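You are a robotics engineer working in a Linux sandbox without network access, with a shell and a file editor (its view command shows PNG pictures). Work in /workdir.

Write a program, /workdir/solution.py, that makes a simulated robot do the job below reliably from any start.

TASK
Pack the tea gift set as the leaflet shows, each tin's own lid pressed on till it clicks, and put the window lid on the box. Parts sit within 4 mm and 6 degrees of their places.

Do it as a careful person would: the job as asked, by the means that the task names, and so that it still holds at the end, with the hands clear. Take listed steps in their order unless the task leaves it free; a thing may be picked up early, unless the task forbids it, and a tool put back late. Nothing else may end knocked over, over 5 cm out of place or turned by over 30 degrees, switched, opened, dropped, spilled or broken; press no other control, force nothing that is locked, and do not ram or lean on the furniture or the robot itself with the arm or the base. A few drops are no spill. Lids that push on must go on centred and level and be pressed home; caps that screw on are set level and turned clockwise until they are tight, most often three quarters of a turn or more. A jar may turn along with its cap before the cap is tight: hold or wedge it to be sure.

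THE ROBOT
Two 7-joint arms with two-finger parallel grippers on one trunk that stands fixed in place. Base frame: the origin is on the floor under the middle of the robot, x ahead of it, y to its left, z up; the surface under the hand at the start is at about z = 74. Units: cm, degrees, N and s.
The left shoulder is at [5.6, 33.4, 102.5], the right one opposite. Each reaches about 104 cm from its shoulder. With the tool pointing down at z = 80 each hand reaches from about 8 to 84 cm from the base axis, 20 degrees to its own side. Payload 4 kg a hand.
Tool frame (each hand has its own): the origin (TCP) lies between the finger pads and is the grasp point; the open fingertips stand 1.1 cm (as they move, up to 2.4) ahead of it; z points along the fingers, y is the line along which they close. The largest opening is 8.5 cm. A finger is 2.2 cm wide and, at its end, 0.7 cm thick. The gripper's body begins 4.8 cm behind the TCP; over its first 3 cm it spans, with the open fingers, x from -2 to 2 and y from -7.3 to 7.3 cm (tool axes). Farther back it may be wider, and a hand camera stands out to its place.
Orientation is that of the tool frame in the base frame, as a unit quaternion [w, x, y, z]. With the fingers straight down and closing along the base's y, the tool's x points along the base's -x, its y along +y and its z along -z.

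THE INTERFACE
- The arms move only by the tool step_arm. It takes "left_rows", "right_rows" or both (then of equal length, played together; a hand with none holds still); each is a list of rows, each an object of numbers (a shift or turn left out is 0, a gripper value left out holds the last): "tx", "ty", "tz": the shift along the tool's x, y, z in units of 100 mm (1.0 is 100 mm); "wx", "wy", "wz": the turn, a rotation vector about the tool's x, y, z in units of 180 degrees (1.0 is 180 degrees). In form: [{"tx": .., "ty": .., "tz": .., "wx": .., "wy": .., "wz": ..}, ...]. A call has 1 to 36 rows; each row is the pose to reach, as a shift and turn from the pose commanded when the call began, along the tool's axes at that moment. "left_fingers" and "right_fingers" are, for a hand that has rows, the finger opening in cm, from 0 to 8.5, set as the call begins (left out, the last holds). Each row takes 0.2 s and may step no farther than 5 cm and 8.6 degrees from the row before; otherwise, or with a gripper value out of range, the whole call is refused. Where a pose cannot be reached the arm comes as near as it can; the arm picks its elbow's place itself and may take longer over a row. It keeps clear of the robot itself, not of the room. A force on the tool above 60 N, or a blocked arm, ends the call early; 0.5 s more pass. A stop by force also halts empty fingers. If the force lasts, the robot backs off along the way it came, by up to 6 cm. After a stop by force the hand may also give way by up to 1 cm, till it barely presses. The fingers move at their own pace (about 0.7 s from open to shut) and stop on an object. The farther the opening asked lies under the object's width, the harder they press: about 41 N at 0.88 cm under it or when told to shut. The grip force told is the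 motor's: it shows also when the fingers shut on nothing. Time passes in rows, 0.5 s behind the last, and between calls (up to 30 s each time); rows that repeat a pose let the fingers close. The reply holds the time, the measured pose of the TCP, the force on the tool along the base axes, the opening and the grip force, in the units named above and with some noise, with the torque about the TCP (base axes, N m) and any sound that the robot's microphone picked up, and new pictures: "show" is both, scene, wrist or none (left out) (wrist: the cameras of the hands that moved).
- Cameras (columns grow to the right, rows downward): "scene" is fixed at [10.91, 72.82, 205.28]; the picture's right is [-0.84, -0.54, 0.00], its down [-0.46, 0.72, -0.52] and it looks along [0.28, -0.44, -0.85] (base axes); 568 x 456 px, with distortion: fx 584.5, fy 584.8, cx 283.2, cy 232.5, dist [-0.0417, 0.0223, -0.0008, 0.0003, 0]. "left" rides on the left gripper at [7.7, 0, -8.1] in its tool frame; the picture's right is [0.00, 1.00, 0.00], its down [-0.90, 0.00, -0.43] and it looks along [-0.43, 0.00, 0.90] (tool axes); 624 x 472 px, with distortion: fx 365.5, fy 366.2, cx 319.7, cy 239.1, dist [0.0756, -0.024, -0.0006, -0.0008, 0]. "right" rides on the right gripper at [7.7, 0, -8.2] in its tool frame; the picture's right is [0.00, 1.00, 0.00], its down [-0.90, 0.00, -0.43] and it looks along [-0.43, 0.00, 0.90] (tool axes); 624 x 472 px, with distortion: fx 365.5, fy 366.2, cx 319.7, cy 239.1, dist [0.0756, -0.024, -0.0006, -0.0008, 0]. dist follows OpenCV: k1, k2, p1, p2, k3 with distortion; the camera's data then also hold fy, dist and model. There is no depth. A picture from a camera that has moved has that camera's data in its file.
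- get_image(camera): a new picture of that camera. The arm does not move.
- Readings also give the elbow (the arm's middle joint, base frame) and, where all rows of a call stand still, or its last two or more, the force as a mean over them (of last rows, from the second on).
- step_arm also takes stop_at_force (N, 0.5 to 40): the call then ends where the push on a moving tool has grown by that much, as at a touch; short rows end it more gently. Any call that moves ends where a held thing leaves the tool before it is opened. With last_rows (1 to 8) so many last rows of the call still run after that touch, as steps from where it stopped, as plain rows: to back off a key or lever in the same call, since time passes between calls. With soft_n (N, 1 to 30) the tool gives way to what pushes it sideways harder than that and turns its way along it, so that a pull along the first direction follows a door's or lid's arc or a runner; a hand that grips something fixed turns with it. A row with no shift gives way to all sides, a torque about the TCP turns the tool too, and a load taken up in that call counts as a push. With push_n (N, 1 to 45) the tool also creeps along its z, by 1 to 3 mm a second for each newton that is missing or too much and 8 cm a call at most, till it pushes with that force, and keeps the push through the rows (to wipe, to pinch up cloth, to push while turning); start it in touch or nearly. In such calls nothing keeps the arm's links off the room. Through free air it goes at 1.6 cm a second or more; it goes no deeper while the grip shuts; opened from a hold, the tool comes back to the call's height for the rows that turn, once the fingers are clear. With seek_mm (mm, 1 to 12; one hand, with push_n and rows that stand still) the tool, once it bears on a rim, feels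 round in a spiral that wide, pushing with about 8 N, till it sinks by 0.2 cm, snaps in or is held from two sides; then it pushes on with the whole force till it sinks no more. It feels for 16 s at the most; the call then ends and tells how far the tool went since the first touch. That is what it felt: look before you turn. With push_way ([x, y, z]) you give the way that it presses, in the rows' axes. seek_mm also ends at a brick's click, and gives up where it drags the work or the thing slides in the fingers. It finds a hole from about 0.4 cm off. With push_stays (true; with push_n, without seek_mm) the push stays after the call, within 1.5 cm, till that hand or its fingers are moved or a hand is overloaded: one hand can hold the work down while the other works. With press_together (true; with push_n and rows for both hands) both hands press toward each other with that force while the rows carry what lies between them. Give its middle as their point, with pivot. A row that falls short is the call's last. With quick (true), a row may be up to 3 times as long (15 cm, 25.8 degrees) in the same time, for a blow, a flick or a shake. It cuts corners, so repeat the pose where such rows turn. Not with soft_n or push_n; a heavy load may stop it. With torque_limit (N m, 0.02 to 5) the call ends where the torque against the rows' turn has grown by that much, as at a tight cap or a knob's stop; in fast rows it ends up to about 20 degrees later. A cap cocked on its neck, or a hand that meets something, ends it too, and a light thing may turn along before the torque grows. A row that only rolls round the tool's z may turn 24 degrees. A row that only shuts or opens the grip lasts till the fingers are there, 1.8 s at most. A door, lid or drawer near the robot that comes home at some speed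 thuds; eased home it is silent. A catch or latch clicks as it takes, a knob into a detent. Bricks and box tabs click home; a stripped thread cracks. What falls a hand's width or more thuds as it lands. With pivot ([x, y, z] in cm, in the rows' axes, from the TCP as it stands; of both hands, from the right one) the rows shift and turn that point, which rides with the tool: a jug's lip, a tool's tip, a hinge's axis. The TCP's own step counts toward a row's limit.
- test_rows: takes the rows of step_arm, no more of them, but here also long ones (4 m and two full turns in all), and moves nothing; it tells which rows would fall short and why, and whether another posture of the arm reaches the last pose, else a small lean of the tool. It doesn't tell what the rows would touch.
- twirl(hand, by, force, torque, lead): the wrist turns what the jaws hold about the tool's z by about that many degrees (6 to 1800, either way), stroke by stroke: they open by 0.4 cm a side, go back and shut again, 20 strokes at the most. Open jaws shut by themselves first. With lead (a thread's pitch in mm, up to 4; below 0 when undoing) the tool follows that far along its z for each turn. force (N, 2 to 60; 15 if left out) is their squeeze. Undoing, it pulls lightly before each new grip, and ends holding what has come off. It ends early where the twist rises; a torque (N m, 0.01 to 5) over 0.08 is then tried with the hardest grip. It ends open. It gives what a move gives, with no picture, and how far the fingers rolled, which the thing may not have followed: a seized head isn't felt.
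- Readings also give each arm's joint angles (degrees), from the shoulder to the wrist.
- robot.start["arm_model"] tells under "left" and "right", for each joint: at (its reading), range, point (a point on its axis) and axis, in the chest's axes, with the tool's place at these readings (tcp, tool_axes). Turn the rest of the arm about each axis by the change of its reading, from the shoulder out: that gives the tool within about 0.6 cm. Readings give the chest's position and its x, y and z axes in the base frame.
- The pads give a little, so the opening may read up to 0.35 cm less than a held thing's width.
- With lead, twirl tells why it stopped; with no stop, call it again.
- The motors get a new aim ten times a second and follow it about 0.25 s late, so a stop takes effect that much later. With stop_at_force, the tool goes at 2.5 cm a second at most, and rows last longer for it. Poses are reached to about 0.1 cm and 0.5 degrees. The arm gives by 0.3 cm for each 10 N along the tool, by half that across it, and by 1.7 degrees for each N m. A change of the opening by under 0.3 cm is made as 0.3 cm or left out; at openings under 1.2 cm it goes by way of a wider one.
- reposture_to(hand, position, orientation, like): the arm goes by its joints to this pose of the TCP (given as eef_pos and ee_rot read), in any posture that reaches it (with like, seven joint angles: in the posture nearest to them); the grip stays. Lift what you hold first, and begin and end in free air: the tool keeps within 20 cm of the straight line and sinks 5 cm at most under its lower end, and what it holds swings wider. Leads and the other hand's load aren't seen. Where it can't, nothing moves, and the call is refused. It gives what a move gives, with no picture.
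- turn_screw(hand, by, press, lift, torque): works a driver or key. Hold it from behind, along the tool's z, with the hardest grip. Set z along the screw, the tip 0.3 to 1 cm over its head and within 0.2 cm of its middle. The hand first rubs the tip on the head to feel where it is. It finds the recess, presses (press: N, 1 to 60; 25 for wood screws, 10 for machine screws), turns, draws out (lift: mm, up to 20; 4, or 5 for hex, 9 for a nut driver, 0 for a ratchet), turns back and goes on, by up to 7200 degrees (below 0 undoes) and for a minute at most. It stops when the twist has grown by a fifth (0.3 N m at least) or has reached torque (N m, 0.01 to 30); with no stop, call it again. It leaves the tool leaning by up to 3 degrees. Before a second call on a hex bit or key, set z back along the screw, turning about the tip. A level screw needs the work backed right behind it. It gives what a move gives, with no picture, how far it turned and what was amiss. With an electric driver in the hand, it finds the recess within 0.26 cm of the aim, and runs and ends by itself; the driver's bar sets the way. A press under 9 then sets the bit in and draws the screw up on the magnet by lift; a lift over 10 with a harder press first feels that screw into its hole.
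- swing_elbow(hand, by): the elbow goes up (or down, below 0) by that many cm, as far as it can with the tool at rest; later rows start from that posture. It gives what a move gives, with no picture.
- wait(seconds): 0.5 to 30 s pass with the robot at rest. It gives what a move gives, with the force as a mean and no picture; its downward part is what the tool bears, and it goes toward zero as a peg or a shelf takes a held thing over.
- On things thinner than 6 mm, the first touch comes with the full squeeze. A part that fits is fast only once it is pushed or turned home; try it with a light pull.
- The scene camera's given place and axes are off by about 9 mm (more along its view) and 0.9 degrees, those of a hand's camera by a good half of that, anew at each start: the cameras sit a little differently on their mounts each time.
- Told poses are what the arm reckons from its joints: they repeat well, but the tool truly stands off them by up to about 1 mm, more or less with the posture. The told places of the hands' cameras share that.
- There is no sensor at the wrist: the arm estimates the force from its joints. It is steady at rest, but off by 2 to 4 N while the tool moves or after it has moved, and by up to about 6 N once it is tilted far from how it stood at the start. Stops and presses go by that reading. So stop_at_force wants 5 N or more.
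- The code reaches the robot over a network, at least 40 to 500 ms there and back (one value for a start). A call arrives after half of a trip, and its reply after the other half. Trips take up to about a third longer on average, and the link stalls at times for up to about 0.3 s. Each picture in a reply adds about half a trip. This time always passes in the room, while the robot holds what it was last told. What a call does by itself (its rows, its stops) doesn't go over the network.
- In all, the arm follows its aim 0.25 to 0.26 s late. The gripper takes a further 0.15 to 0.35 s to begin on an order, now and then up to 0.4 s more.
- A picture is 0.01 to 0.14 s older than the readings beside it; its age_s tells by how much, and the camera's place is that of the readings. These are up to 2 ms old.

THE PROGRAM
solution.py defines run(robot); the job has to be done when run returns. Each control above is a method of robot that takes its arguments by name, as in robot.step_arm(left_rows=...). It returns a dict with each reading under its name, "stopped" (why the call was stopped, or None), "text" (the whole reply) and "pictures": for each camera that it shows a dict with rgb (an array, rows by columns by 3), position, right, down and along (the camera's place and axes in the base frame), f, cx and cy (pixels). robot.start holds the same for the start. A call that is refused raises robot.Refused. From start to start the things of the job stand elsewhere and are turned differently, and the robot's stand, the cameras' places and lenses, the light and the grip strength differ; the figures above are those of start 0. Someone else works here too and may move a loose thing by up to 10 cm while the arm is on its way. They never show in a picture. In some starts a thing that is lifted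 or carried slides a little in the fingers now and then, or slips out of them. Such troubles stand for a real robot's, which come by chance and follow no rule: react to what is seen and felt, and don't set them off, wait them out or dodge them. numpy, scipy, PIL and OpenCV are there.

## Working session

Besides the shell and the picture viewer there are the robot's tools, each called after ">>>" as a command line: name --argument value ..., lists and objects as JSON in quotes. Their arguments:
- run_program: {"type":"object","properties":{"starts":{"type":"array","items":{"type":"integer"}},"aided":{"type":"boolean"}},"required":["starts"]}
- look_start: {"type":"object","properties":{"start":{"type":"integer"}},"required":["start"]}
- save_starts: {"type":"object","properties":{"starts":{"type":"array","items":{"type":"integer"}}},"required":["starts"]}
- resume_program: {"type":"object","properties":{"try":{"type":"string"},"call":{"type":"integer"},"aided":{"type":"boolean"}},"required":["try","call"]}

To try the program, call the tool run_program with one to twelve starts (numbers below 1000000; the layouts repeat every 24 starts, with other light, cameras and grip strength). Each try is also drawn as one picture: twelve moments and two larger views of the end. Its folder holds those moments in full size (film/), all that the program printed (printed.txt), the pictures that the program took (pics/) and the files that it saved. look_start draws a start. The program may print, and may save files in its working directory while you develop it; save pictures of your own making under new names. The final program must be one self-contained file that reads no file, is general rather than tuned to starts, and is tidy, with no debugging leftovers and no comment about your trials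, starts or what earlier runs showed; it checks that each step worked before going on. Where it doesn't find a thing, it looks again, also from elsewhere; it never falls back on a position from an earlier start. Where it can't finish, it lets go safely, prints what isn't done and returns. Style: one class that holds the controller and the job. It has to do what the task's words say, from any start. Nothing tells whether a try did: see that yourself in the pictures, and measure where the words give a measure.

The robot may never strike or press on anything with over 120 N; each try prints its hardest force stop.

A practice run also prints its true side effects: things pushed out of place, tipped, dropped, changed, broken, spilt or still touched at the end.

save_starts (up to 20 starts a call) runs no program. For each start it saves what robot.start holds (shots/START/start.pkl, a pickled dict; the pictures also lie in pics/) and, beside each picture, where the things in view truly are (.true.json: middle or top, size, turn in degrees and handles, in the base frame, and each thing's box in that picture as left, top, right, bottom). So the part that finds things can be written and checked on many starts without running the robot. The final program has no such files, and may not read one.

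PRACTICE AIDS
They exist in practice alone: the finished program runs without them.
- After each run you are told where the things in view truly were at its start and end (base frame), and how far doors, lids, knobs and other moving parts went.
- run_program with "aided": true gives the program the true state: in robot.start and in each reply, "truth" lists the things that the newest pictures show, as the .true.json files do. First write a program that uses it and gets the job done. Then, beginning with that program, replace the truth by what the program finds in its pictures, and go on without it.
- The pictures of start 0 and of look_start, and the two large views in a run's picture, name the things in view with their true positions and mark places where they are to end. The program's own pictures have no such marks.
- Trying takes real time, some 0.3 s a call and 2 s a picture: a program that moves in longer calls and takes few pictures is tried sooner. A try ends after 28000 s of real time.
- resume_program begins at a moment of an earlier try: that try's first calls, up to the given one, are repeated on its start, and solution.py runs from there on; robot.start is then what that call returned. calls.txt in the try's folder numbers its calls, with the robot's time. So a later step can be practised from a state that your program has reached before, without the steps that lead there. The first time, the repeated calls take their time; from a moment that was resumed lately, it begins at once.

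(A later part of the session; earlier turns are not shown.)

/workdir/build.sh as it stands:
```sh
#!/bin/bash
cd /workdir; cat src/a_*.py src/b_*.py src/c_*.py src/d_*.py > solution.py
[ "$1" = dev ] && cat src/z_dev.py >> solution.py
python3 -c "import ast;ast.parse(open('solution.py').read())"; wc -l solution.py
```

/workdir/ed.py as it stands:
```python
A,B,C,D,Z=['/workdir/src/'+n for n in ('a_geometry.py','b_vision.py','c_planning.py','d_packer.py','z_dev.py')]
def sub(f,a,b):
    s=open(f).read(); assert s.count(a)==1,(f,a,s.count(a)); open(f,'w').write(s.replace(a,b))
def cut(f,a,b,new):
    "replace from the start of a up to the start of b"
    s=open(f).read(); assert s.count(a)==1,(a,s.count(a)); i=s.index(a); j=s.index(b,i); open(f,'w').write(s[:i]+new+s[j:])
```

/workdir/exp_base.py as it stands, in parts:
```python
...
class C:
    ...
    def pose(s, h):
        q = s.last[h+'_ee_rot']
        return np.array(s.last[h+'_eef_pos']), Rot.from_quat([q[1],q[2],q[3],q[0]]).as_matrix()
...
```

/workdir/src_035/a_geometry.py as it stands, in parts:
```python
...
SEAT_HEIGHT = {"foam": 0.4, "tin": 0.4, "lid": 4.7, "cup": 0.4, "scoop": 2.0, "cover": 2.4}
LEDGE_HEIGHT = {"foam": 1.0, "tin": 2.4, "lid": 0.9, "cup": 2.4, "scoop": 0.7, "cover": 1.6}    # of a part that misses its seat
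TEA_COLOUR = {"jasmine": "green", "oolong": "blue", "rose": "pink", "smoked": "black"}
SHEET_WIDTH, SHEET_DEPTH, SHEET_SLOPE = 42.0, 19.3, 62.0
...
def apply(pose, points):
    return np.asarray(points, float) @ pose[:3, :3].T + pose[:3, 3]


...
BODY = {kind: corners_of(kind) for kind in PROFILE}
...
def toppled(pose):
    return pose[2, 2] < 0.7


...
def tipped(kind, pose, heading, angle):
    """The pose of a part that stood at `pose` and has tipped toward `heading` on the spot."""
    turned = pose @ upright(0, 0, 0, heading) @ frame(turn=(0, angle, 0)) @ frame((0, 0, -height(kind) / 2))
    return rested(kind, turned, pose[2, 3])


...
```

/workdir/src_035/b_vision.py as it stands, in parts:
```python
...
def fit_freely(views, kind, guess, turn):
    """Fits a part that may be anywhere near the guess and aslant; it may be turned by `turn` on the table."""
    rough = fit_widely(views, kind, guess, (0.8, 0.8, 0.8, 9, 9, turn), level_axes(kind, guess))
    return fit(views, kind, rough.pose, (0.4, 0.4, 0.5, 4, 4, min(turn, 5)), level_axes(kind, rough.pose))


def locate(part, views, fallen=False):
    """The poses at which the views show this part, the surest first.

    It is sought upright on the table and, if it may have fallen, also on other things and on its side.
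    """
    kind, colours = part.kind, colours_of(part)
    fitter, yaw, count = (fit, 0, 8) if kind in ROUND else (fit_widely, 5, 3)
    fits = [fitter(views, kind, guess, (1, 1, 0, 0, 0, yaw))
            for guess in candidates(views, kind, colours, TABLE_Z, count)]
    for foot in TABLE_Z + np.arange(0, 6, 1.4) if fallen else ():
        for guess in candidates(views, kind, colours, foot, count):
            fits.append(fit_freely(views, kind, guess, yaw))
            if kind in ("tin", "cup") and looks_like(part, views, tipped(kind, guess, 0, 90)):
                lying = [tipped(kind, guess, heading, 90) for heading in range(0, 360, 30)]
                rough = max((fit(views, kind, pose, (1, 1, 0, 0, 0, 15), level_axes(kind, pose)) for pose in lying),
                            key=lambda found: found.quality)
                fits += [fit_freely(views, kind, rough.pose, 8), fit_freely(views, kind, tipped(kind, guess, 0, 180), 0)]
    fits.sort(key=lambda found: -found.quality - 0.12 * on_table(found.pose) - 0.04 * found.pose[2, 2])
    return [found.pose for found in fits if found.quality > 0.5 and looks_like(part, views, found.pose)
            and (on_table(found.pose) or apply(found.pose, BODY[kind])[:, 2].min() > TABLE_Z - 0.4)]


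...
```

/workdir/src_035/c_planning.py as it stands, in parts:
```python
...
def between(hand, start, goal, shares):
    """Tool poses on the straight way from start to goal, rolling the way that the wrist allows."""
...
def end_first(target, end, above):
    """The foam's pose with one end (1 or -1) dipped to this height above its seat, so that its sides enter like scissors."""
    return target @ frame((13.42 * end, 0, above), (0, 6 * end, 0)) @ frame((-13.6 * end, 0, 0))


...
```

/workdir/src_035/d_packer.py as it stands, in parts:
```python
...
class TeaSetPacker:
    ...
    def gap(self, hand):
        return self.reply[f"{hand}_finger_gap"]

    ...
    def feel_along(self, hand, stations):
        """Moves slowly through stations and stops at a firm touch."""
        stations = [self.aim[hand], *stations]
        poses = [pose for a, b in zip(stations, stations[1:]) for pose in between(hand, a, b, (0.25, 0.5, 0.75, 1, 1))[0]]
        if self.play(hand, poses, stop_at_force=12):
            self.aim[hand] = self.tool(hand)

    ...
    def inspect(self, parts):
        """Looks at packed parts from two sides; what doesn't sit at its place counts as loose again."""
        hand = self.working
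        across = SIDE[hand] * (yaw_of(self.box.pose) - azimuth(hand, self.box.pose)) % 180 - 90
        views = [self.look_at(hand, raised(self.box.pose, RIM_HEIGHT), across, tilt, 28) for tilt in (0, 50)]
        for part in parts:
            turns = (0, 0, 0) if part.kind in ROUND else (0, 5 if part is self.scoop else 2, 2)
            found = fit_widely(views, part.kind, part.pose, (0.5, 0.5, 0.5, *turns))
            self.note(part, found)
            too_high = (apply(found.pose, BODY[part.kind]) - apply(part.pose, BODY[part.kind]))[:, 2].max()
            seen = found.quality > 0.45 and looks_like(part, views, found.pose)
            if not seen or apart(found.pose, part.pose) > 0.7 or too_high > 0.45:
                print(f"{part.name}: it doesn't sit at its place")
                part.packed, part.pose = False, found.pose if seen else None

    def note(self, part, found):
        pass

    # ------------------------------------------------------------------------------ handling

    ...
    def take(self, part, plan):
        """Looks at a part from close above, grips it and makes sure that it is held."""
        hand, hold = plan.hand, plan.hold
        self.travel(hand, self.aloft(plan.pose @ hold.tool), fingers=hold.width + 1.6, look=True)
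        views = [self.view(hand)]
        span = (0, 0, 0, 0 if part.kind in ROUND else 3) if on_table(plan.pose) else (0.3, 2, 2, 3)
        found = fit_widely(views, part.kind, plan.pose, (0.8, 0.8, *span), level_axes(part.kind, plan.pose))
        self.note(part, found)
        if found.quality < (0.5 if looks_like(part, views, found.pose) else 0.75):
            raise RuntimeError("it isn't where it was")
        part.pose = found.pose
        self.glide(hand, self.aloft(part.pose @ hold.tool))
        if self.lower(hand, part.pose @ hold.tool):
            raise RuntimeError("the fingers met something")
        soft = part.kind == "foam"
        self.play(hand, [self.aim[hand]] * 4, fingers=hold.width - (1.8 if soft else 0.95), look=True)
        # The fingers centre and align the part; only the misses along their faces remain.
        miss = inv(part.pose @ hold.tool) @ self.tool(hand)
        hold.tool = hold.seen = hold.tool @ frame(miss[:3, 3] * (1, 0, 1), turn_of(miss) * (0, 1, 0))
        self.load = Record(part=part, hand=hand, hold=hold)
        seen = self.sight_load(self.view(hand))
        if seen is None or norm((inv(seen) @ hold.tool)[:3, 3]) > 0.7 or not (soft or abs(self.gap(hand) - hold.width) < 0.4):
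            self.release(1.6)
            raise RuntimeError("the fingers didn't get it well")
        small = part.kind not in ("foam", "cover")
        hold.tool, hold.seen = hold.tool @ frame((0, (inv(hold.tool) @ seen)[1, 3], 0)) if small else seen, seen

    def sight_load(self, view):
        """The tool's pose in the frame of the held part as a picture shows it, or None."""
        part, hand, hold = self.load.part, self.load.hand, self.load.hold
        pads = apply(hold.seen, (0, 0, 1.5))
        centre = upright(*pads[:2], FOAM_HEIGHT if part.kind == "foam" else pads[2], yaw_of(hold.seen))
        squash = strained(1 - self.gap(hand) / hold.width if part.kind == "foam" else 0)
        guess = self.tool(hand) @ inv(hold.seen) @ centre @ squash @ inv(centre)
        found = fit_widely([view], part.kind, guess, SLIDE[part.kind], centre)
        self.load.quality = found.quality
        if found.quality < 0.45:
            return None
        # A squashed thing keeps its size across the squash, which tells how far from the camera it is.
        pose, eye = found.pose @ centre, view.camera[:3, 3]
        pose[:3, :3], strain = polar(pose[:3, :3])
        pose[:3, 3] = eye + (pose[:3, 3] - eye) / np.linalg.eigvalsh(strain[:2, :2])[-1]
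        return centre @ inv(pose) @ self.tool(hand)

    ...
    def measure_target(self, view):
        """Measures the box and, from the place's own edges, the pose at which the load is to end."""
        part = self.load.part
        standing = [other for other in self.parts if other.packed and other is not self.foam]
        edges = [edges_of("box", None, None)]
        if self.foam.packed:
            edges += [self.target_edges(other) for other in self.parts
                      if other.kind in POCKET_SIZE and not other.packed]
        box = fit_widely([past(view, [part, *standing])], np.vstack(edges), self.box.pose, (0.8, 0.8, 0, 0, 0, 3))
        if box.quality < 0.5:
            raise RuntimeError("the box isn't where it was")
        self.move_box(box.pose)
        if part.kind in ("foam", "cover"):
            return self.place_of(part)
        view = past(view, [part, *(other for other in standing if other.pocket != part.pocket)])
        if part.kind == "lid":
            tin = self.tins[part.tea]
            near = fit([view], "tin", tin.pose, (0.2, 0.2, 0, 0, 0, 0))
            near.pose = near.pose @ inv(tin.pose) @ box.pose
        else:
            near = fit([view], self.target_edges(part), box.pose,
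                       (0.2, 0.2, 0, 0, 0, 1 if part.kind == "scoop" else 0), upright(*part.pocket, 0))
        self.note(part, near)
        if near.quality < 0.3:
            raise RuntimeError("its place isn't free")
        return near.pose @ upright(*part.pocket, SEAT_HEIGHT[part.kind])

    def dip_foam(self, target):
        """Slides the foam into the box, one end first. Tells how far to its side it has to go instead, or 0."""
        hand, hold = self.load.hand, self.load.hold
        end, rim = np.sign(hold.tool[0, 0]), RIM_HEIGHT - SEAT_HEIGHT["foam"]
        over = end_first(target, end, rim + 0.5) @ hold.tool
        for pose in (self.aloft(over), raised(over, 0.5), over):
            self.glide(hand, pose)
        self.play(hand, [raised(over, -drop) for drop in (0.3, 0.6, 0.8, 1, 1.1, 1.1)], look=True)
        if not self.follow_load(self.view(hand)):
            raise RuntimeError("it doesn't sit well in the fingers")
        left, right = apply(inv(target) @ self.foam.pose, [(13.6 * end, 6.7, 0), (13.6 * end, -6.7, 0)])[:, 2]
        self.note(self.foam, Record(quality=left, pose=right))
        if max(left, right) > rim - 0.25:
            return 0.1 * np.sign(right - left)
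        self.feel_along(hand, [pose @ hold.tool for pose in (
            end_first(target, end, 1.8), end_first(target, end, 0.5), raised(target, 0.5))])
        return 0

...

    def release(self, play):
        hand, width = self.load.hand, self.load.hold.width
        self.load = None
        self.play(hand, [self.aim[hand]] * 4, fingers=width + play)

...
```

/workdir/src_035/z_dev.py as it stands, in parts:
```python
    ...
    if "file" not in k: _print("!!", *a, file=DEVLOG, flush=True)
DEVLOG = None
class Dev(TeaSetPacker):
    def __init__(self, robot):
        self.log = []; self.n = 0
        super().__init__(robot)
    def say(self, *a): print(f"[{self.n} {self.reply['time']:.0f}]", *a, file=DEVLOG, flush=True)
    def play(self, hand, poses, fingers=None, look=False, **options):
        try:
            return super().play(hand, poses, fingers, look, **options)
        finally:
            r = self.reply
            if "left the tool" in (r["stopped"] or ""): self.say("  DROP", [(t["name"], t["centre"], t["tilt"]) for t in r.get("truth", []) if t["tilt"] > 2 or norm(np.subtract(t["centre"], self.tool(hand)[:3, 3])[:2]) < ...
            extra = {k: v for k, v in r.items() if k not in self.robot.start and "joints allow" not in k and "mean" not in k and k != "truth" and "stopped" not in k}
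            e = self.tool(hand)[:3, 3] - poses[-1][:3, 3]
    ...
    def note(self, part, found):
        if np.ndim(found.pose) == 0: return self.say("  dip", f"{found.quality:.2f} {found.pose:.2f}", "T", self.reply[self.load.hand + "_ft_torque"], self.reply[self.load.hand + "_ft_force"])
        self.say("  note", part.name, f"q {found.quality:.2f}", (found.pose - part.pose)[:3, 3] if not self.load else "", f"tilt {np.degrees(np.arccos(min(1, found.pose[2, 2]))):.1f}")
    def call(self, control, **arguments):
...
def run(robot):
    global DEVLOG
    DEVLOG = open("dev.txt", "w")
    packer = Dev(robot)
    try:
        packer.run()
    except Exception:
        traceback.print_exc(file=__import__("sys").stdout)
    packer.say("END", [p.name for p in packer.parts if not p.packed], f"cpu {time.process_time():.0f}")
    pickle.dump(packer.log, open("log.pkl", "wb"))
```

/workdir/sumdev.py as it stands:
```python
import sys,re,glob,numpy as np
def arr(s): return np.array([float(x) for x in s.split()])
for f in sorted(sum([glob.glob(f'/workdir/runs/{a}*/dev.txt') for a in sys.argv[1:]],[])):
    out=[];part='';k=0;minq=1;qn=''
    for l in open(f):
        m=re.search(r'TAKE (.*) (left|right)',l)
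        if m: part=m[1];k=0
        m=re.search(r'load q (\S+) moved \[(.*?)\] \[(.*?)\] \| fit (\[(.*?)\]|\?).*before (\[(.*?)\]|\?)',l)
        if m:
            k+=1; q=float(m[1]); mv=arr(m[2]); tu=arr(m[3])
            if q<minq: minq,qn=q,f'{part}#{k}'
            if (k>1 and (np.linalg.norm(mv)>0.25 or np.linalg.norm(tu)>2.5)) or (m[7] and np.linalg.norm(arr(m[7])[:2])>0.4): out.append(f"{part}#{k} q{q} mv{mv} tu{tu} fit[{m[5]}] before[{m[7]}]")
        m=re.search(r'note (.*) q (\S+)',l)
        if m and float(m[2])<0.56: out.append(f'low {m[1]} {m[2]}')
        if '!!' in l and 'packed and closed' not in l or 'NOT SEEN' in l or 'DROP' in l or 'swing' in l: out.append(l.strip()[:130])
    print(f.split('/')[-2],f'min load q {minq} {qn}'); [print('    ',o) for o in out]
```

```bash
cd /workdir && python3 - <<'E'
from ed import *
sub(D,'''    def note(self, part, found):
        pass

''','')
s=open(D).read()
for l in ("            self.note(part, found)\n","        self.note(part, found)\n","        self.note(part, near)\n","        self.note(self.foam, Record(quality=left, pose=right))\n","        self.load.quality = found.quality\n"):
    assert l in s,l
    s=s.replace(l,'',1)
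open(D,'w').write(s)
assert 'self.note' not in s
sub(A,'''LEDGE_HEIGHT = {"foam": 1.0, "tin": 2.4, "lid": 0.9, "cup": 2.4, "scoop": 0.7, "cover": 1.6}    # of a part that misses its seat
''','''# How much higher a part stands when it misses its seat.
LEDGE_HEIGHT = {"foam": 1.0, "tin": 2.4, "lid": 0.9, "cup": 2.4, "scoop": 0.7, "cover": 1.6}
''')
sub(B,'''                fits += [fit_freely(views, kind, rough.pose, 8), fit_freely(views, kind, tipped(kind, guess, 0, 180), 0)]
''','''                fits.append(fit_freely(views, kind, rough.pose, 8))
                fits.append(fit_freely(views, kind, tipped(kind, guess, 0, 180), 0))
''')
sub(B,"    It is sought upright on the table and, if it may have fallen, also on other things and on its side.\n","    It is sought upright on the table and, if it may have fallen, also on other things and toppled.\n")
sub(C,'''    """The foam's pose with one end (1 or -1) dipped to this height above its seat, so that its sides enter like scissors."""
''','''    """The foam's pose with one end (1 or -1) dipped to this height above its seat; its sides enter like scissors."""
''')
sub(D,'''        poses = [pose for a, b in zip(stations, stations[1:]) for pose in between(hand, a, b, (0.25, 0.5, 0.75, 1, 1))[0]]
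''','''        poses = np.vstack([between(hand, a, b, (0.25, 0.5, 0.75, 1, 1))[0] for a, b in zip(stations, stations[1:])])
''')
sub(D,'''        if seen is None or norm((inv(seen) @ hold.tool)[:3, 3]) > 0.7 or not (soft or abs(self.gap(hand) - hold.width) < 0.4):
''','''        filled = soft or abs(self.gap(hand) - hold.width) < 0.4
        if not filled or seen is None or norm((inv(seen) @ hold.tool)[:3, 3]) > 0.7:
''')
# dev logging without hooks
sub(Z,'''DEVLOG = None
''','''DEVLOG = None
LAST = Record(found=None, packer=None)
_fit_widely, _fit = fit_widely, fit
def _noted(f):
    def g(*a, **k):
        import sys
        found = f(*a, **k); fr = sys._getframe(1); who = fr.f_code.co_name
        if LAST.packer and who in ("inspect", "take", "measure_target") and (who != "measure_target" or f is _fit): LAST.packer.note(fr.f_locals["part"], found, who)
        if who == "sight_load": LAST.found = found
        return found
    return g
fit_widely, fit = _noted(fit_widely), _noted(fit)
''')
s=open(Z).read()
s=s.replace("self.load.quality","LAST.found.quality").replace("def note(self, part, found):","def note(self, part, found, who):")
s=s.replace('''        if np.ndim(found.pose) == 0: return self.say("  dip", f"{found.quality:.2f} {found.pose:.2f}", "T", self.reply[self.load.hand + "_ft_torque"], self.reply[self.load.hand + "_ft_force"])
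''','')
s=s.replace('''np.degrees(np.arccos(min(1, found.pose[2, 2]))):.1f}")''','''np.degrees(np.arccos(min(1, found.pose[2, 2]))):.1f}", who, f"high {(apply(found.pose, BODY[part.kind]) - apply(part.pose, BODY[part.kind]))[:, 2].max():.2f}" if who == "inspect" else "")''')
s=s.replace("    packer = Dev(robot)\n","    packer = LAST.packer = Dev(robot)\n")
s=s.replace('''    def release(self, play):''','''    def dip_foam(self, target):
        a = super().dip_foam(target); self.say("  dip aside", a); return a
    def release(self, play):''')
open(Z,'w').write(s)
E
./build.sh dev; awk 'length>120{print FILENAME": "FNR": "length}' src/[a-d]*.py; time python3 t15.py 1,1,1 130
```

```text
1498 solution.py
1,1,1 good 1
real	0m24.332s
user	0m41.270s
sys	0m0.435s
```

>>> run_program --starts '[139,140,141,142,143,144,145,146]' --aided true

```text
start 139: the program ran to its end; ended at 577 s after 214 calls; force stops 0; side effects: none; picture: runs/036_start139/film.png
truly, at the start (base frame, cm): tea set box middle [58.5, 7.0, 76.0], turned -90.0 degrees; foam insert middle [66.5, 47.2, 75.2], turned 79.0 degrees; jasmine tea tin middle [71.9, -16.9, 76.6], turned 72.0 degrees; oolong tea tin middle [45.4, 16.7, 76.6], turned -102.0 degrees; rose tea tin middle [44.3, -18.6, 76.6], turned -169.0 degrees; smoked tea tin middle [71.7, 6.7, 76.6], turned 95.0 degrees; tasting cup middle [63.1, 26.6, 75.9], turned -163.0 degrees; tasting cup middle [66.5, -25.7, 75.9], turned -98.0 degrees; tasting cup middle [43.1, 42.0, 75.9], turned 100.0 degrees; bamboo scoop middle [40.6, -26.5, 74.9], turned -147.0 degrees; window lid middle [68.3, -41.2, 77.2], turned 10.0 degrees; jasmine tin lid middle [40.5, 28.0, 74.6], turned 139.0 degrees; oolong tin lid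 middle [63.3, -15.6, 74.6], turned 123.0 degrees; rose tin lid middle [39.7, 5.7, 74.6], turned 60.0 degrees; smoked tin lid middle [55.6, -15.1, 74.6], turned -95.0 degrees
truly, at the end (base frame, cm): tea set box middle [58.7, 6.8, 76.0], turned -90.0 degrees; foam insert middle [58.8, 6.7, 75.6], turned -90.0 degrees; jasmine tea tin middle [61.9, 16.6, 77.0], turned 84.0 degrees; oolong tea tin middle [62.0, 10.0, 77.0], turned -18.0 degrees; rose tea tin middle [62.0, 3.4, 77.0], turned -180.0 degrees; tasting cup middle [55.3, 11.2, 76.3], turned -169.0 degrees; tasting cup middle [55.3, 5.5, 76.3], turned -92.0 degrees; tasting cup middle [55.3, 17.1, 76.3], turned 64.0 degrees; bamboo scoop middle [55.5, -2.3, 76.9], turned -90.0 degrees; window lid middle [58.7, 6.7, 79.6], turned 90.0 degrees; jasmine tin lid middle [61.9, 16.6, 79.3], turned 127.0 degrees; oolong tin lid middle [62.0, 10.0, 79.3], turned 147.0 degrees; rose tin lid middle [62.0, 3.4, 79.3], turned 66.0 degrees; smoked tin lid middle [62.1, -3.2, 79.3], turned -88.0 degrees
The set is packed and closed.

start 140: the program ran to its end; ended at 551 s after 210 calls; force stops 0; side effects: none; picture: runs/036_start140/film.png
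truly, at the start (base frame, cm): tea set box middle [52.2, 5.1, 76.0], turned -167.0 degrees; foam insert middle [70.0, 43.7, 75.2], turned -4.0 degrees; jasmine tea tin middle [52.2, -28.0, 76.6], turned 127.0 degrees; oolong tea tin middle [72.9, -7.0, 76.6], turned -12.0 degrees; rose tea tin middle [70.2, -20.4, 76.6], turned 57.0 degrees; smoked tea tin middle [74.8, 27.3, 76.6], turned 124.0 degrees; tasting cup middle [60.5, 29.6, 75.9], turned 161.0 degrees; tasting cup middle [59.8, -19.8, 75.9], turned 19.0 degrees; tasting cup middle [73.0, 16.9, 75.9], turned 44.0 degrees; bamboo scoop middle [46.4, -10.2, 74.9], turned -3.0 degrees; window lid middle [79.4, -50.4, 77.2], turned 22.0 degrees; jasmine tin lid middle [51.6, 27.3, 74.6], turned 85.0 degrees; oolong tin lid middle [76.7, 4.7, 74.6], turned 89.0 degrees; rose tin lid middle [88.0, 28.2, 74.6], turned -92.0 degrees; smoked tin lid middle [59.9, -11.7, 74.6], turned 146.0 degrees
truly, at the end (base frame, cm): tea set box middle [52.3, 5.1, 76.0], turned -167.0 degrees; foam insert middle [52.4, 5.0, 75.6], turned -167.0 degrees; jasmine tea tin middle [62.8, 4.2, 77.0], turned 157.0 degrees; oolong tea tin middle [56.4, 2.7, 77.0], turned 13.0 degrees; rose tea tin middle [49.9, 1.2, 77.0], turned 88.0 degrees; smoked tea tin middle [43.5, -0.3, 77.0], turned 107.0 degrees; tasting cup middle [56.1, 9.4, 76.3], turned 144.0 degrees; tasting cup middle [61.7, 10.8, 76.3], turned 128.0 degrees; bamboo scoop middle [43.0, 6.3, 76.9], turned 13.0 degrees; window lid middle [52.3, 5.1, 79.6], turned 13.0 degrees; jasmine tin lid middle [62.8, 4.2, 79.3], turned 62.0 degrees; oolong tin lid middle [56.4, 2.7, 79.3], turned 79.0 degrees; rose tin lid middle [49.9, 1.2, 79.3], turned -141.0 degrees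; smoked tin lid middle [43.5, -0.3, 79.3], turned 171.0 degrees
The set is packed and closed.

start 141: the program ran to its end; ended at 719 s after 234 calls; force stops 0; side effects: none; picture: runs/036_start141/film.png
truly, at the start (base frame, cm): tea set box middle [54.2, 2.5, 76.0], turned -169.0 degrees; foam insert middle [82.3, 54.9, 75.2], turned -15.0 degrees; jasmine tea tin middle [76.4, -1.0, 76.6], turned 105.0 degrees; oolong tea tin middle [76.7, 29.7, 76.6], turned 54.0 degrees; rose tea tin middle [66.3, -12.6, 76.6], turned 9.0 degrees; smoked tea tin middle [54.5, 39.2, 76.6], turned 133.0 degrees; tasting cup middle [45.0, 19.5, 75.9], turned 74.0 degrees; tasting cup middle [79.0, 7.9, 75.9], turned -68.0 degrees; tasting cup middle [57.4, 26.6, 75.9], turned 107.0 degrees; bamboo scoop middle [49.5, -26.8, 74.9], turned -169.0 degrees; window lid middle [79.6, -37.5, 77.2], turned 2.0 degrees; jasmine tin lid middle [57.6, 18.7, 74.6], turned 136.0 degrees; oolong tin lid middle [58.5, -17.4, 74.6], turned 113.0 degrees; rose tin lid middle [75.2, 18.9, 74.6], turned 128.0 degrees; smoked tin lid middle [75.9, -19.1, 74.6], turned -115.0 degrees
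truly, at the end (base frame, cm): tea set box middle [54.4, 2.5, 76.0], turned -169.0 degrees; foam insert middle [54.4, 2.4, 75.6], turned -169.0 degrees; jasmine tea tin middle [64.8, 1.1, 77.0], turned 128.0 degrees; rose tea tin middle [51.9, -1.4, 77.0], turned 31.0 degrees; smoked tea tin middle [45.5, -2.6, 77.0], turned 113.0 degrees; tasting cup middle [52.6, 5.6, 76.3], turned 73.0 degrees; tasting cup middle [58.4, 6.6, 76.3], turned -99.0 degrees; tasting cup middle [64.1, 7.7, 76.3], turned 106.0 degrees; bamboo scoop middle [45.1, 4.0, 76.9], turned -169.0 degrees; window lid middle [54.5, 2.5, 79.6], turned 11.0 degrees; jasmine tin lid middle [64.8, 1.1, 79.3], turned 122.0 degrees; oolong tin lid middle [58.4, -0.1, 79.3], turned 125.0 degrees; rose tin lid middle [51.9, -1.4, 79.3], turned 109.0 degrees; smoked tin lid middle [45.5, -2.6, 79.3], turned -86.0 degrees
rose tin: it slipped out of the fingers
The set is packed and closed.

start 142: the program ran to its end; ended at 1010 s after 349 calls; force stops 0; side effects: none; picture: runs/036_start142/film.png
truly, at the start (base frame, cm): tea set box middle [40.8, -3.0, 76.0], turned -137.0 degrees; foam insert middle [64.5, 43.8, 75.2], turned 9.0 degrees; jasmine tea tin middle [65.9, -0.1, 76.6], turned 76.0 degrees; oolong tea tin middle [44.9, 27.0, 76.6], turned -90.0 degrees; rose tea tin middle [89.2, -22.5, 76.6], turned -87.0 degrees; smoked tea tin middle [71.7, 20.3, 76.6], turned 45.0 degrees; tasting cup middle [61.4, 8.2, 75.9], turned 100.0 degrees; tasting cup middle [62.3, -14.4, 75.9], turned 10.0 degrees; tasting cup middle [62.0, 16.0, 75.9], turned -21.0 degrees; bamboo scoop middle [44.7, -30.2, 74.9], turned 148.0 degrees; window lid middle [65.3, -45.4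, 77.2], turned 10.0 degrees; jasmine tin lid middle [62.8, 25.5, 74.6], turned 136.0 degrees; oolong tin lid middle [72.0, -11.0, 74.6], turned 40.0 degrees; rose tin lid middle [71.5, 9.6, 74.6], turned -61.0 degrees; smoked tin lid middle [68.8, -24.9, 74.6], turned 138.0 degrees
truly, at the end (base frame, cm): tea set box middle [40.7, -3.3, 76.0], turned -136.0 degrees; foam insert middle [40.8, -3.3, 75.6], turned -136.0 degrees; jasmine tea tin middle [50.2, 1.4, 77.0], turned 113.0 degrees; oolong tea tin middle [45.5, -3.2, 77.0], turned -154.0 degrees; rose tea tin middle [40.6, -7.9, 77.0], turned -140.0 degrees; smoked tea tin middle [35.8, -12.3, 77.0], turned -8.0 degrees; tasting cup middle [37.6, -1.5, 76.3], turned 65.0 degrees; tasting cup middle [46.0, 6.4, 76.3], turned 53.0 degrees; tasting cup middle [41.7, 2.5, 76.3], turned -62.0 degrees; bamboo scoop middle [32.0, -6.9, 76.9], turned -136.0 degrees; window lid middle [40.7, -3.2, 79.6], turned 44.0 degrees; jasmine tin lid middle [50.2, 1.4, 79.3], turned 107.0 degrees; oolong tin lid middle [45.5, -3.2, 79.3], turned 72.0 degrees; rose tin lid middle [40.6, -7.9, 79.3], turned -101.0 degrees; smoked tin lid middle [35.8, -12.3, 79.3], turned 163.0 degrees
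foam insert: it doesn't go into its place
foam insert: it doesn't go into its place
oolong tin: it isn't where it was
The set is packed and closed.

start 143: the program ran to its end; ended at 943 s after 284 calls; force stops 0; side effects: none; picture: runs/036_start143/film.png
truly, at the start (base frame, cm): tea set box middle [58.1, -2.3, 76.0], turned -92.0 degrees; foam insert middle [69.2, 45.0, 75.2], turned 13.0 degrees; jasmine tea tin middle [53.1, -45.6, 76.6], turned -124.0 degrees; oolong tea tin middle [62.2, 21.2, 76.6], turned 137.0 degrees; rose tea tin middle [50.5, -26.7, 76.6], turned 94.0 degrees; smoked tea tin middle [72.2, -8.7, 76.6], turned 62.0 degrees; tasting cup middle [42.5, 18.0, 75.9], turned 122.0 degrees; tasting cup middle [67.4, -21.9, 75.9], turned -161.0 degrees; tasting cup middle [43.1, -3.2, 75.9], turned 172.0 degrees; bamboo scoop middle [45.4, -39.8, 74.9], turned 90.0 degrees; window lid middle [79.8, -48.6, 77.2], turned 5.0 degrees; jasmine tin lid middle [71.9, -0.3, 74.6], turned -24.0 degrees; oolong tin lid middle [58.9, -27.3, 74.6], turned -171.0 degrees; rose tin lid middle [52.3, 27.7, 74.6], turned -34.0 degrees; smoked tin lid middle [82.3, -34.2, 74.6], turned 174.0 degrees
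truly, at the end (base frame, cm): tea set box middle [58.2, -2.5, 76.0], turned -92.0 degrees; foam insert middle [58.3, -2.6, 75.6], turned -92.0 degrees; jasmine tea tin middle [61.8, 7.2, 77.0], turned -97.0 degrees; oolong tea tin middle [61.7, 0.7, 77.0], turned 136.0 degrees; rose tea tin middle [61.5, -6.0, 77.0], turned 91.0 degrees; smoked tea tin middle [61.3, -12.5, 77.0], turned 66.0 degrees; tasting cup middle [55.1, 2.2, 76.3], turned 132.0 degrees; tasting cup middle [55.3, 8.0, 76.3], turned -157.0 degrees; tasting cup middle [54.9, -3.6, 76.3], turned 151.0 degrees; bamboo scoop middle [54.7, -11.4, 76.9], turned 89.0 degrees; window lid middle [58.3, -2.4, 79.6], turned 88.0 degrees; jasmine tin lid middle [61.8, 7.2, 79.3], turned -43.0 degrees; oolong tin lid middle [61.7, 0.7, 79.3], turned -148.0 degrees; rose tin lid middle [61.5, -6.0, 79.3], turned -65.0 degrees; smoked tin lid middle [61.3, -12.5, 79.3], turned -116.0 degrees
jasmine tin: it isn't where it was
rose tin: it slipped out of the fingers
rose tin: it slipped out of the fingers
The set is packed and closed.

start 144: the program ran to its end; ended at 656 s after 232 calls; force stops 0; side effects: none; picture: runs/036_start144/film.png
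truly, at the start (base frame, cm): tea set box middle [50.5, 7.3, 76.0], turned 0.0 degrees; foam insert middle [76.1, 48.8, 75.2], turned -170.0 degrees; jasmine tea tin middle [89.7, -26.3, 76.6], turned 131.0 degrees; oolong tea tin middle [79.5, 24.9, 76.6], turned -120.0 degrees; rose tea tin middle [61.4, -24.8, 76.6], turned 91.0 degrees; smoked tea tin middle [75.7, 34.1, 76.6], turned 36.0 degrees; tasting cup middle [60.5, 33.8, 75.9], turned -26.0 degrees; tasting cup middle [77.2, 3.0, 75.9], turned -138.0 degrees; tasting cup middle [59.1, 22.5, 75.9], turned -84.0 degrees; bamboo scoop middle [43.8, -23.4, 74.9], turned 140.0 degrees; window lid middle [62.9, -45.0, 77.2], turned -19.0 degrees; jasmine tin lid middle [41.6, 22.0, 74.6], turned -66.0 degrees; oolong tin lid middle [56.3, -9.2, 74.6], turned 114.0 degrees; rose tin lid middle [71.8, 13.3, 74.6], turned -77.0 degrees; smoked tin lid middle [67.2, -13.5, 74.6], turned 7.0 degrees
truly, at the end (base frame, cm): tea set box middle [50.6, 7.3, 76.0], turned 1.0 degrees; foam insert middle [50.5, 7.3, 75.6], turned -179.0 degrees; rose tea tin middle [47.2, 4.0, 77.0], turned 124.0 degrees; smoked tea tin middle [40.7, 4.0, 77.0], turned -5.0 degrees; tasting cup middle [60.9, 10.7, 76.3], turned -139.0 degrees; tasting cup middle [55.2, 10.6, 76.3], turned -167.0 degrees; tasting cup middle [49.5, 10.7, 76.3], turned -101.0 degrees; bamboo scoop middle [41.6, 10.5, 76.9], turned -179.0 degrees; window lid middle [50.6, 7.4, 79.6], turned 0.0 degrees; jasmine tin lid middle [60.5, 4.1, 79.3], turned -77.0 degrees; oolong tin lid middle [53.9, 4.1, 79.3], turned 127.0 degrees; rose tin lid middle [47.2, 4.0, 79.3], turned -95.0 degrees; smoked tin lid middle [40.7, 4.0, 79.3], turned 32.0 degrees
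rose tin: it isn't where it was
The set is packed and closed.

start 145: the program ran to its end; ended at 584 s after 212 calls; force stops 0; side effects: none; picture: runs/036_start145/film.png
truly, at the start (base frame, cm): tea set box middle [57.7, 3.4, 76.0], turned -91.0 degrees; foam insert middle [66.9, 50.6, 75.2], turned -157.0 degrees; jasmine tea tin middle [73.2, -12.1, 76.6], turned 122.0 degrees; oolong tea tin middle [40.7, 1.6, 76.6], turned -130.0 degrees; rose tea tin middle [81.7, -21.2, 76.6], turned 154.0 degrees; smoked tea tin middle [61.5, 31.7, 76.6], turned -97.0 degrees; tasting cup middle [46.3, 35.2, 75.9], turned -123.0 degrees; tasting cup middle [63.3, -20.6, 75.9], turned -120.0 degrees; tasting cup middle [43.3, 15.4, 75.9], turned -45.0 degrees; bamboo scoop middle [45.4, -10.4, 74.9], turned -63.0 degrees; window lid middle [64.0, -40.9, 77.2], turned 165.0 degrees; jasmine tin lid middle [70.2, 32.9, 74.6], turned -35.0 degrees; oolong tin lid middle [54.1, -21.1, 74.6], turned -111.0 degrees; rose tin lid middle [85.8, 34.6, 74.6], turned 102.0 degrees; smoked tin lid middle [72.8, 4.1, 74.6], turned -123.0 degrees
truly, at the end (base frame, cm): tea set box middle [58.0, 3.3, 76.0], turned -90.0 degrees; foam insert middle [58.1, 3.2, 75.6], turned -90.0 degrees; jasmine tea tin middle [61.4, 13.2, 77.0], turned 133.0 degrees; oolong tea tin middle [61.3, 6.6, 77.0], turned -101.0 degrees; rose tea tin middle [61.4, 0.0, 77.0], turned 170.0 degrees; smoked tea tin middle [61.2, -6.7, 77.0], turned -116.0 degrees; tasting cup middle [54.8, 13.7, 76.3], turned -153.0 degrees; tasting cup middle [54.7, 7.9, 76.3], turned -39.0 degrees; bamboo scoop middle [54.5, -5.5, 76.9], turned -90.0 degrees; window lid middle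 [58.1, 3.3, 79.6], turned -90.0 degrees; jasmine tin lid middle [61.4, 13.2, 79.3], turned -53.0 degrees; oolong tin lid middle [61.3, 6.6, 79.3], turned -87.0 degrees; rose tin lid middle [61.4, 0.0, 79.3], turned 71.0 degrees; smoked tin lid middle [61.2, -6.7, 79.3], turned -135.0 degrees
The set is packed and closed.

start 146: the program ran to its end; ended at 673 s after 231 calls; force stops 0; side effects: none; picture: runs/036_start146/film.png
truly, at the start (base frame, cm): tea set box middle [50.8, 3.2, 76.0], turned 101.0 degrees; foam insert middle [59.4, 45.0, 75.2], turned 11.0 degrees; jasmine tea tin middle [76.1, -29.4, 76.6], turned 148.0 degrees; oolong tea tin middle [71.7, 27.5, 76.6], turned 170.0 degrees; rose tea tin middle [55.7, -31.5, 76.6], turned 69.0 degrees; smoked tea tin middle [43.0, 23.7, 76.6], turned 97.0 degrees; tasting cup middle [54.2, 22.9, 75.9], turned 91.0 degrees; tasting cup middle [67.8, -30.5, 75.9], turned -27.0 degrees; tasting cup middle [69.3, -7.4, 75.9], turned 136.0 degrees; bamboo scoop middle [42.4, -30.2, 74.9], turned 113.0 degrees; window lid middle [55.5, -49.9, 77.2], turned 160.0 degrees; jasmine tin lid middle [70.4, 2.8, 74.6], turned -104.0 degrees; oolong tin lid middle [70.9, -18.8, 74.6], turned -132.0 degrees; rose tin lid middle [65.4, 12.5, 74.6], turned 96.0 degrees; smoked tin lid middle [89.0, -25.9, 74.6], turned 103.0 degrees
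truly, at the end (base frame, cm): tea set box middle [51.0, 2.9, 76.0], turned 102.0 degrees; foam insert middle [51.0, 2.9, 75.6], turned -77.0 degrees; jasmine tea tin middle [52.0, 13.2, 77.0], turned 173.0 degrees; oolong tea tin middle [53.4, 6.8, 77.0], turned 170.0 degrees; rose tea tin middle [54.8, 0.4, 77.0], turned 87.0 degrees; smoked tea tin middle [56.3, -6.0, 77.0], turned 103.0 degrees; tasting cup middle [46.7, 6.7, 76.3], turned 104.0 degrees; tasting cup middle [45.6, 12.3, 76.3], turned 10.0 degrees; bamboo scoop middle [49.6, -6.5, 76.9], turned 102.0 degrees; window lid middle [51.0, 2.9, 79.6], turned -78.0 degrees; jasmine tin lid middle [52.0, 13.2, 79.3], turned -104.0 degrees; oolong tin lid middle [53.4, 6.8, 79.3], turned -108.0 degrees; rose tin lid middle [54.8, 0.4, 79.3], turned 78.0 degrees; smoked tin lid middle [56.3, -6.0, 79.3], turned 115.0 degrees
oolong tin: it isn't where it was
The set is packed and closed.
```

```bash
cd /workdir; python3 sumdev.py 036 | cut -c1-220; grep -h inspect runs/036*/dev.txt | awk '{print $4,$5,$(NF-8),$(NF-7),$(NF-6),$(NF-5),$(NF-3),$NF}' | head -0; grep -h inspect runs/036*/dev.txt | cut -c10-120
```

```text
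036_start139 min load q 0.56 smoked tin#3
     low smoked lid 0.54
     scoop#3 q0.89 mv[ 0.16 -0.01  0.2 ] tu[-0.   0.4 -0. ] fit[0.17 0.23 0.2 ] before[ 0.17 -0.   -0.16]
036_start140 min load q 0.59 rose tin#1
     rose lid#2 q0.89 mv[0.14 0.09 0.17] tu[-0.  -5.6 -0. ] fit[ 0.09 -0.01 -0.09] before[-0.01  0.    0.03]
     rose lid#3 q0.82 mv[ 0.14 -0.04 -0.03] tu[-0.  -8.2  0. ] fit[ 0.11 -0.08 -0.18] before[ 0.15 -0.08  0.15]
036_start141 min load q 0.6 rose tin#1
     [69 247]   DROP [('rose tea tin', [66.3, -12.6, 76.6], 0)]
     !! rose tin: it slipped out of the fingers
036_start142 min load q 0.63 smoked tin#3
     foam insert#3 q1.0 mv[ 0.06 -0.04 -0.  ] tu[-1.3 -2.6 -0.5] fit[0.01 0.07 0.06] before[0.03 0.06 0.07]
     foam insert#5 q1.0 mv[ 0.1  -0.06  0.01] tu[-1.  -2.7  0.4] fit[0.   0.09 0.02] before[0.06 0.09 0.01]
     foam insert#7 q1.0 mv[ 0.03 -0.08  0.  ] tu[-1.4 -2.2  0.9] fit[0.03 0.04 0.02] before[ 0.06 -0.01  0.02]
     !! foam insert: it doesn't go into its place
     foam insert#3 q1.0 mv[ 0.02 -0.   -0.03] tu[-1.  -2.3 -0.5] fit[0.02 0.1  0.06] before[-0.02  0.1   0.09]
     foam insert#5 q1.0 mv[ 0.12 -0.09  0.02] tu[-1.4 -2.5  0. ] fit[-0.04  0.1   0.03] before[0.06 0.11 0.02]
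     foam insert#7 q1.0 mv[ 0.07 -0.06  0.02] tu[-1.3 -2.3  0.1] fit[ 0.04  0.1  -0.04] before[ 0.07  0.09 -0.06]
     !! foam insert: it doesn't go into its place
     low oolong tin 0.07
     !! oolong tin: it isn't where it was
036_start143 min load q 0.6 rose tin#1
     low jasmine tin 0.10
     !! jasmine tin: it isn't where it was
     [89 337]   DROP [('rose tea tin', [50.5, -26.5, 76.6], 0)]
     !! rose tin: it slipped out of the fingers
     [113 440]   DROP [('rose tea tin', [50.5, -26.4, 76.6], 0)]
     !! rose tin: it slipped out of the fingers
     low smoked lid 0.49
036_start144 min load q 0.54 smoked tin#3
     low rose tin 0.14
     !! rose tin: it isn't where it was
     low smoked lid 0.50
036_start145 min load q 0.55 smoked tin#3
     oolong lid#3 q0.97 mv[-0.05 -0.03  0.02] tu[-0.  -0.1 -0. ] fit[ 0.42 -0.03 -0.02] before[ 0.4  -0.01 -0.04]
     scoop#3 q0.94 mv[0.12 0.01 0.12] tu[ 0.  -0.8 -0. ] fit[0.44 0.09 0.09] before[ 0.45 -0.15 -0.16]
036_start146 min load q 0.63 rose tin#3
     low oolong tin 0.14
     !! oolong tin: it isn't where it was
   note cup 1 q 0.98 [ 0.13 -0.07  0.01] tilt 0.0 inspect high 0.01
   note cup 2 q 1.00 [ 0.05 -0.08  0.01] tilt 0.0 inspect high 0.01
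   note cup 3 q 1.00 [-0.01 -0.06  0.  ] tilt 0.0 inspect high 0.00
   note scoop q 0.90 [0.   0.01 0.03] tilt 0.2 inspect high 0.04
   note window lid q 0.99 [-0.02 -0.03  0.02] tilt 0.0 inspect high 0.02
   note cup 1 q 1.00 [-0.09  0.01 -0.03] tilt 0.0 inspect high -0.03
   note cup 2 q 0.99 [ 0.03 -0.04 -0.03] tilt 0.0 inspect high -0.03
   note cup 3 q 0.99 [ 0.09 -0.13 -0.03] tilt 0.0 inspect high -0.03
   note scoop q 0.99 [-0.03 -0.01  0.03] tilt 0.0 inspect high 0.04
   note window lid q 0.99 [ 0.04  0.02 -0.01] tilt 0.1 inspect high 0.01
   note cup 1 q 1.00 [ 0.03 -0.03 -0.  ] tilt 0.0 inspect high -0.00
   note cup 2 q 1.00 [ 0.08 -0.06  0.  ] tilt 0.0 inspect high 0.00
   note cup 3 q 1.00 [-0.05 -0.02  0.01] tilt 0.0 inspect high 0.01
   note scoop q 0.92 [-0.22 -0.1   0.03] tilt 0.0 inspect high 0.03
   note window lid q 0.99 [ 0.04  0.   -0.  ] tilt 0.0 inspect high 0.00
   note cup 1 q 0.98 [-0.   -0.04  0.02] tilt 0.0 inspect high 0.02
   note cup 2 q 0.97 [-0.05  0.03  0.02] tilt 0.0 inspect high 0.02
   note cup 3 q 1.00 [-0.01  0.01  0.02] tilt 0.0 inspect high 0.02
   note scoop q 0.78 [-0.03  0.07  0.04] tilt 0.1 inspect high 0.05
]   note window lid q 1.00 [0.   0.03 0.01] tilt 0.0 inspect high 0.01
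   note cup 1 q 0.96 [ 0.23 -0.06  0.14] tilt 0.0 inspect high 0.14
   note cup 2 q 1.00 [ 0.18 -0.    0.14] tilt 0.0 inspect high 0.14
   note cup 3 q 0.99 [0.2  0.01 0.14] tilt 0.0 inspect high 0.14
   note scoop q 0.99 [ 0.11 -0.17  0.2 ] tilt 0.0 inspect high 0.20
   note window lid q 1.00 [0.11 0.08 0.05] tilt 0.0 inspect high 0.06
   note cup 1 q 1.00 [-0.13 -0.19 -0.  ] tilt 0.0 inspect high -0.00
   note cup 2 q 1.00 [-0.05 -0.22 -0.  ] tilt 0.0 inspect high -0.00
   note cup 3 q 1.00 [ 0.04 -0.07  0.01] tilt 0.0 inspect high 0.01
   note scoop q 0.98 [-0.31 -0.07  0.06] tilt 0.1 inspect high 0.06
   note window lid q 0.99 [-0.03  0.   -0.  ] tilt 0.0 inspect high 0.00
   note cup 1 q 0.98 [ 0.25  0.02 -0.01] tilt 0.0 inspect high -0.01
   note cup 2 q 1.00 [ 0.13 -0.03 -0.02] tilt 0.0 inspect high -0.02
   note cup 3 q 1.00 [ 0.06 -0.08 -0.03] tilt 0.0 inspect high -0.03
   note scoop q 0.99 [-0.16  0.04  0.  ] tilt 0.1 inspect high 0.01
   note window lid q 1.00 [ 0.05 -0.   -0.08] tilt 0.1 inspect high -0.05
   note cup 1 q 1.00 [0.2  0.04 0.01] tilt 0.0 inspect high 0.01
   note cup 2 q 1.00 [0.09 0.1  0.02] tilt 0.0 inspect high 0.02
   note cup 3 q 1.00 [0.06 0.11 0.01] tilt 0.0 inspect high 0.01
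   note scoop q 0.73 [0.07 0.03 0.02] tilt 0.3 inspect high 0.04
   note window lid q 0.99 [ 0.02  0.03 -0.  ] tilt 0.0 inspect high 0.00
```

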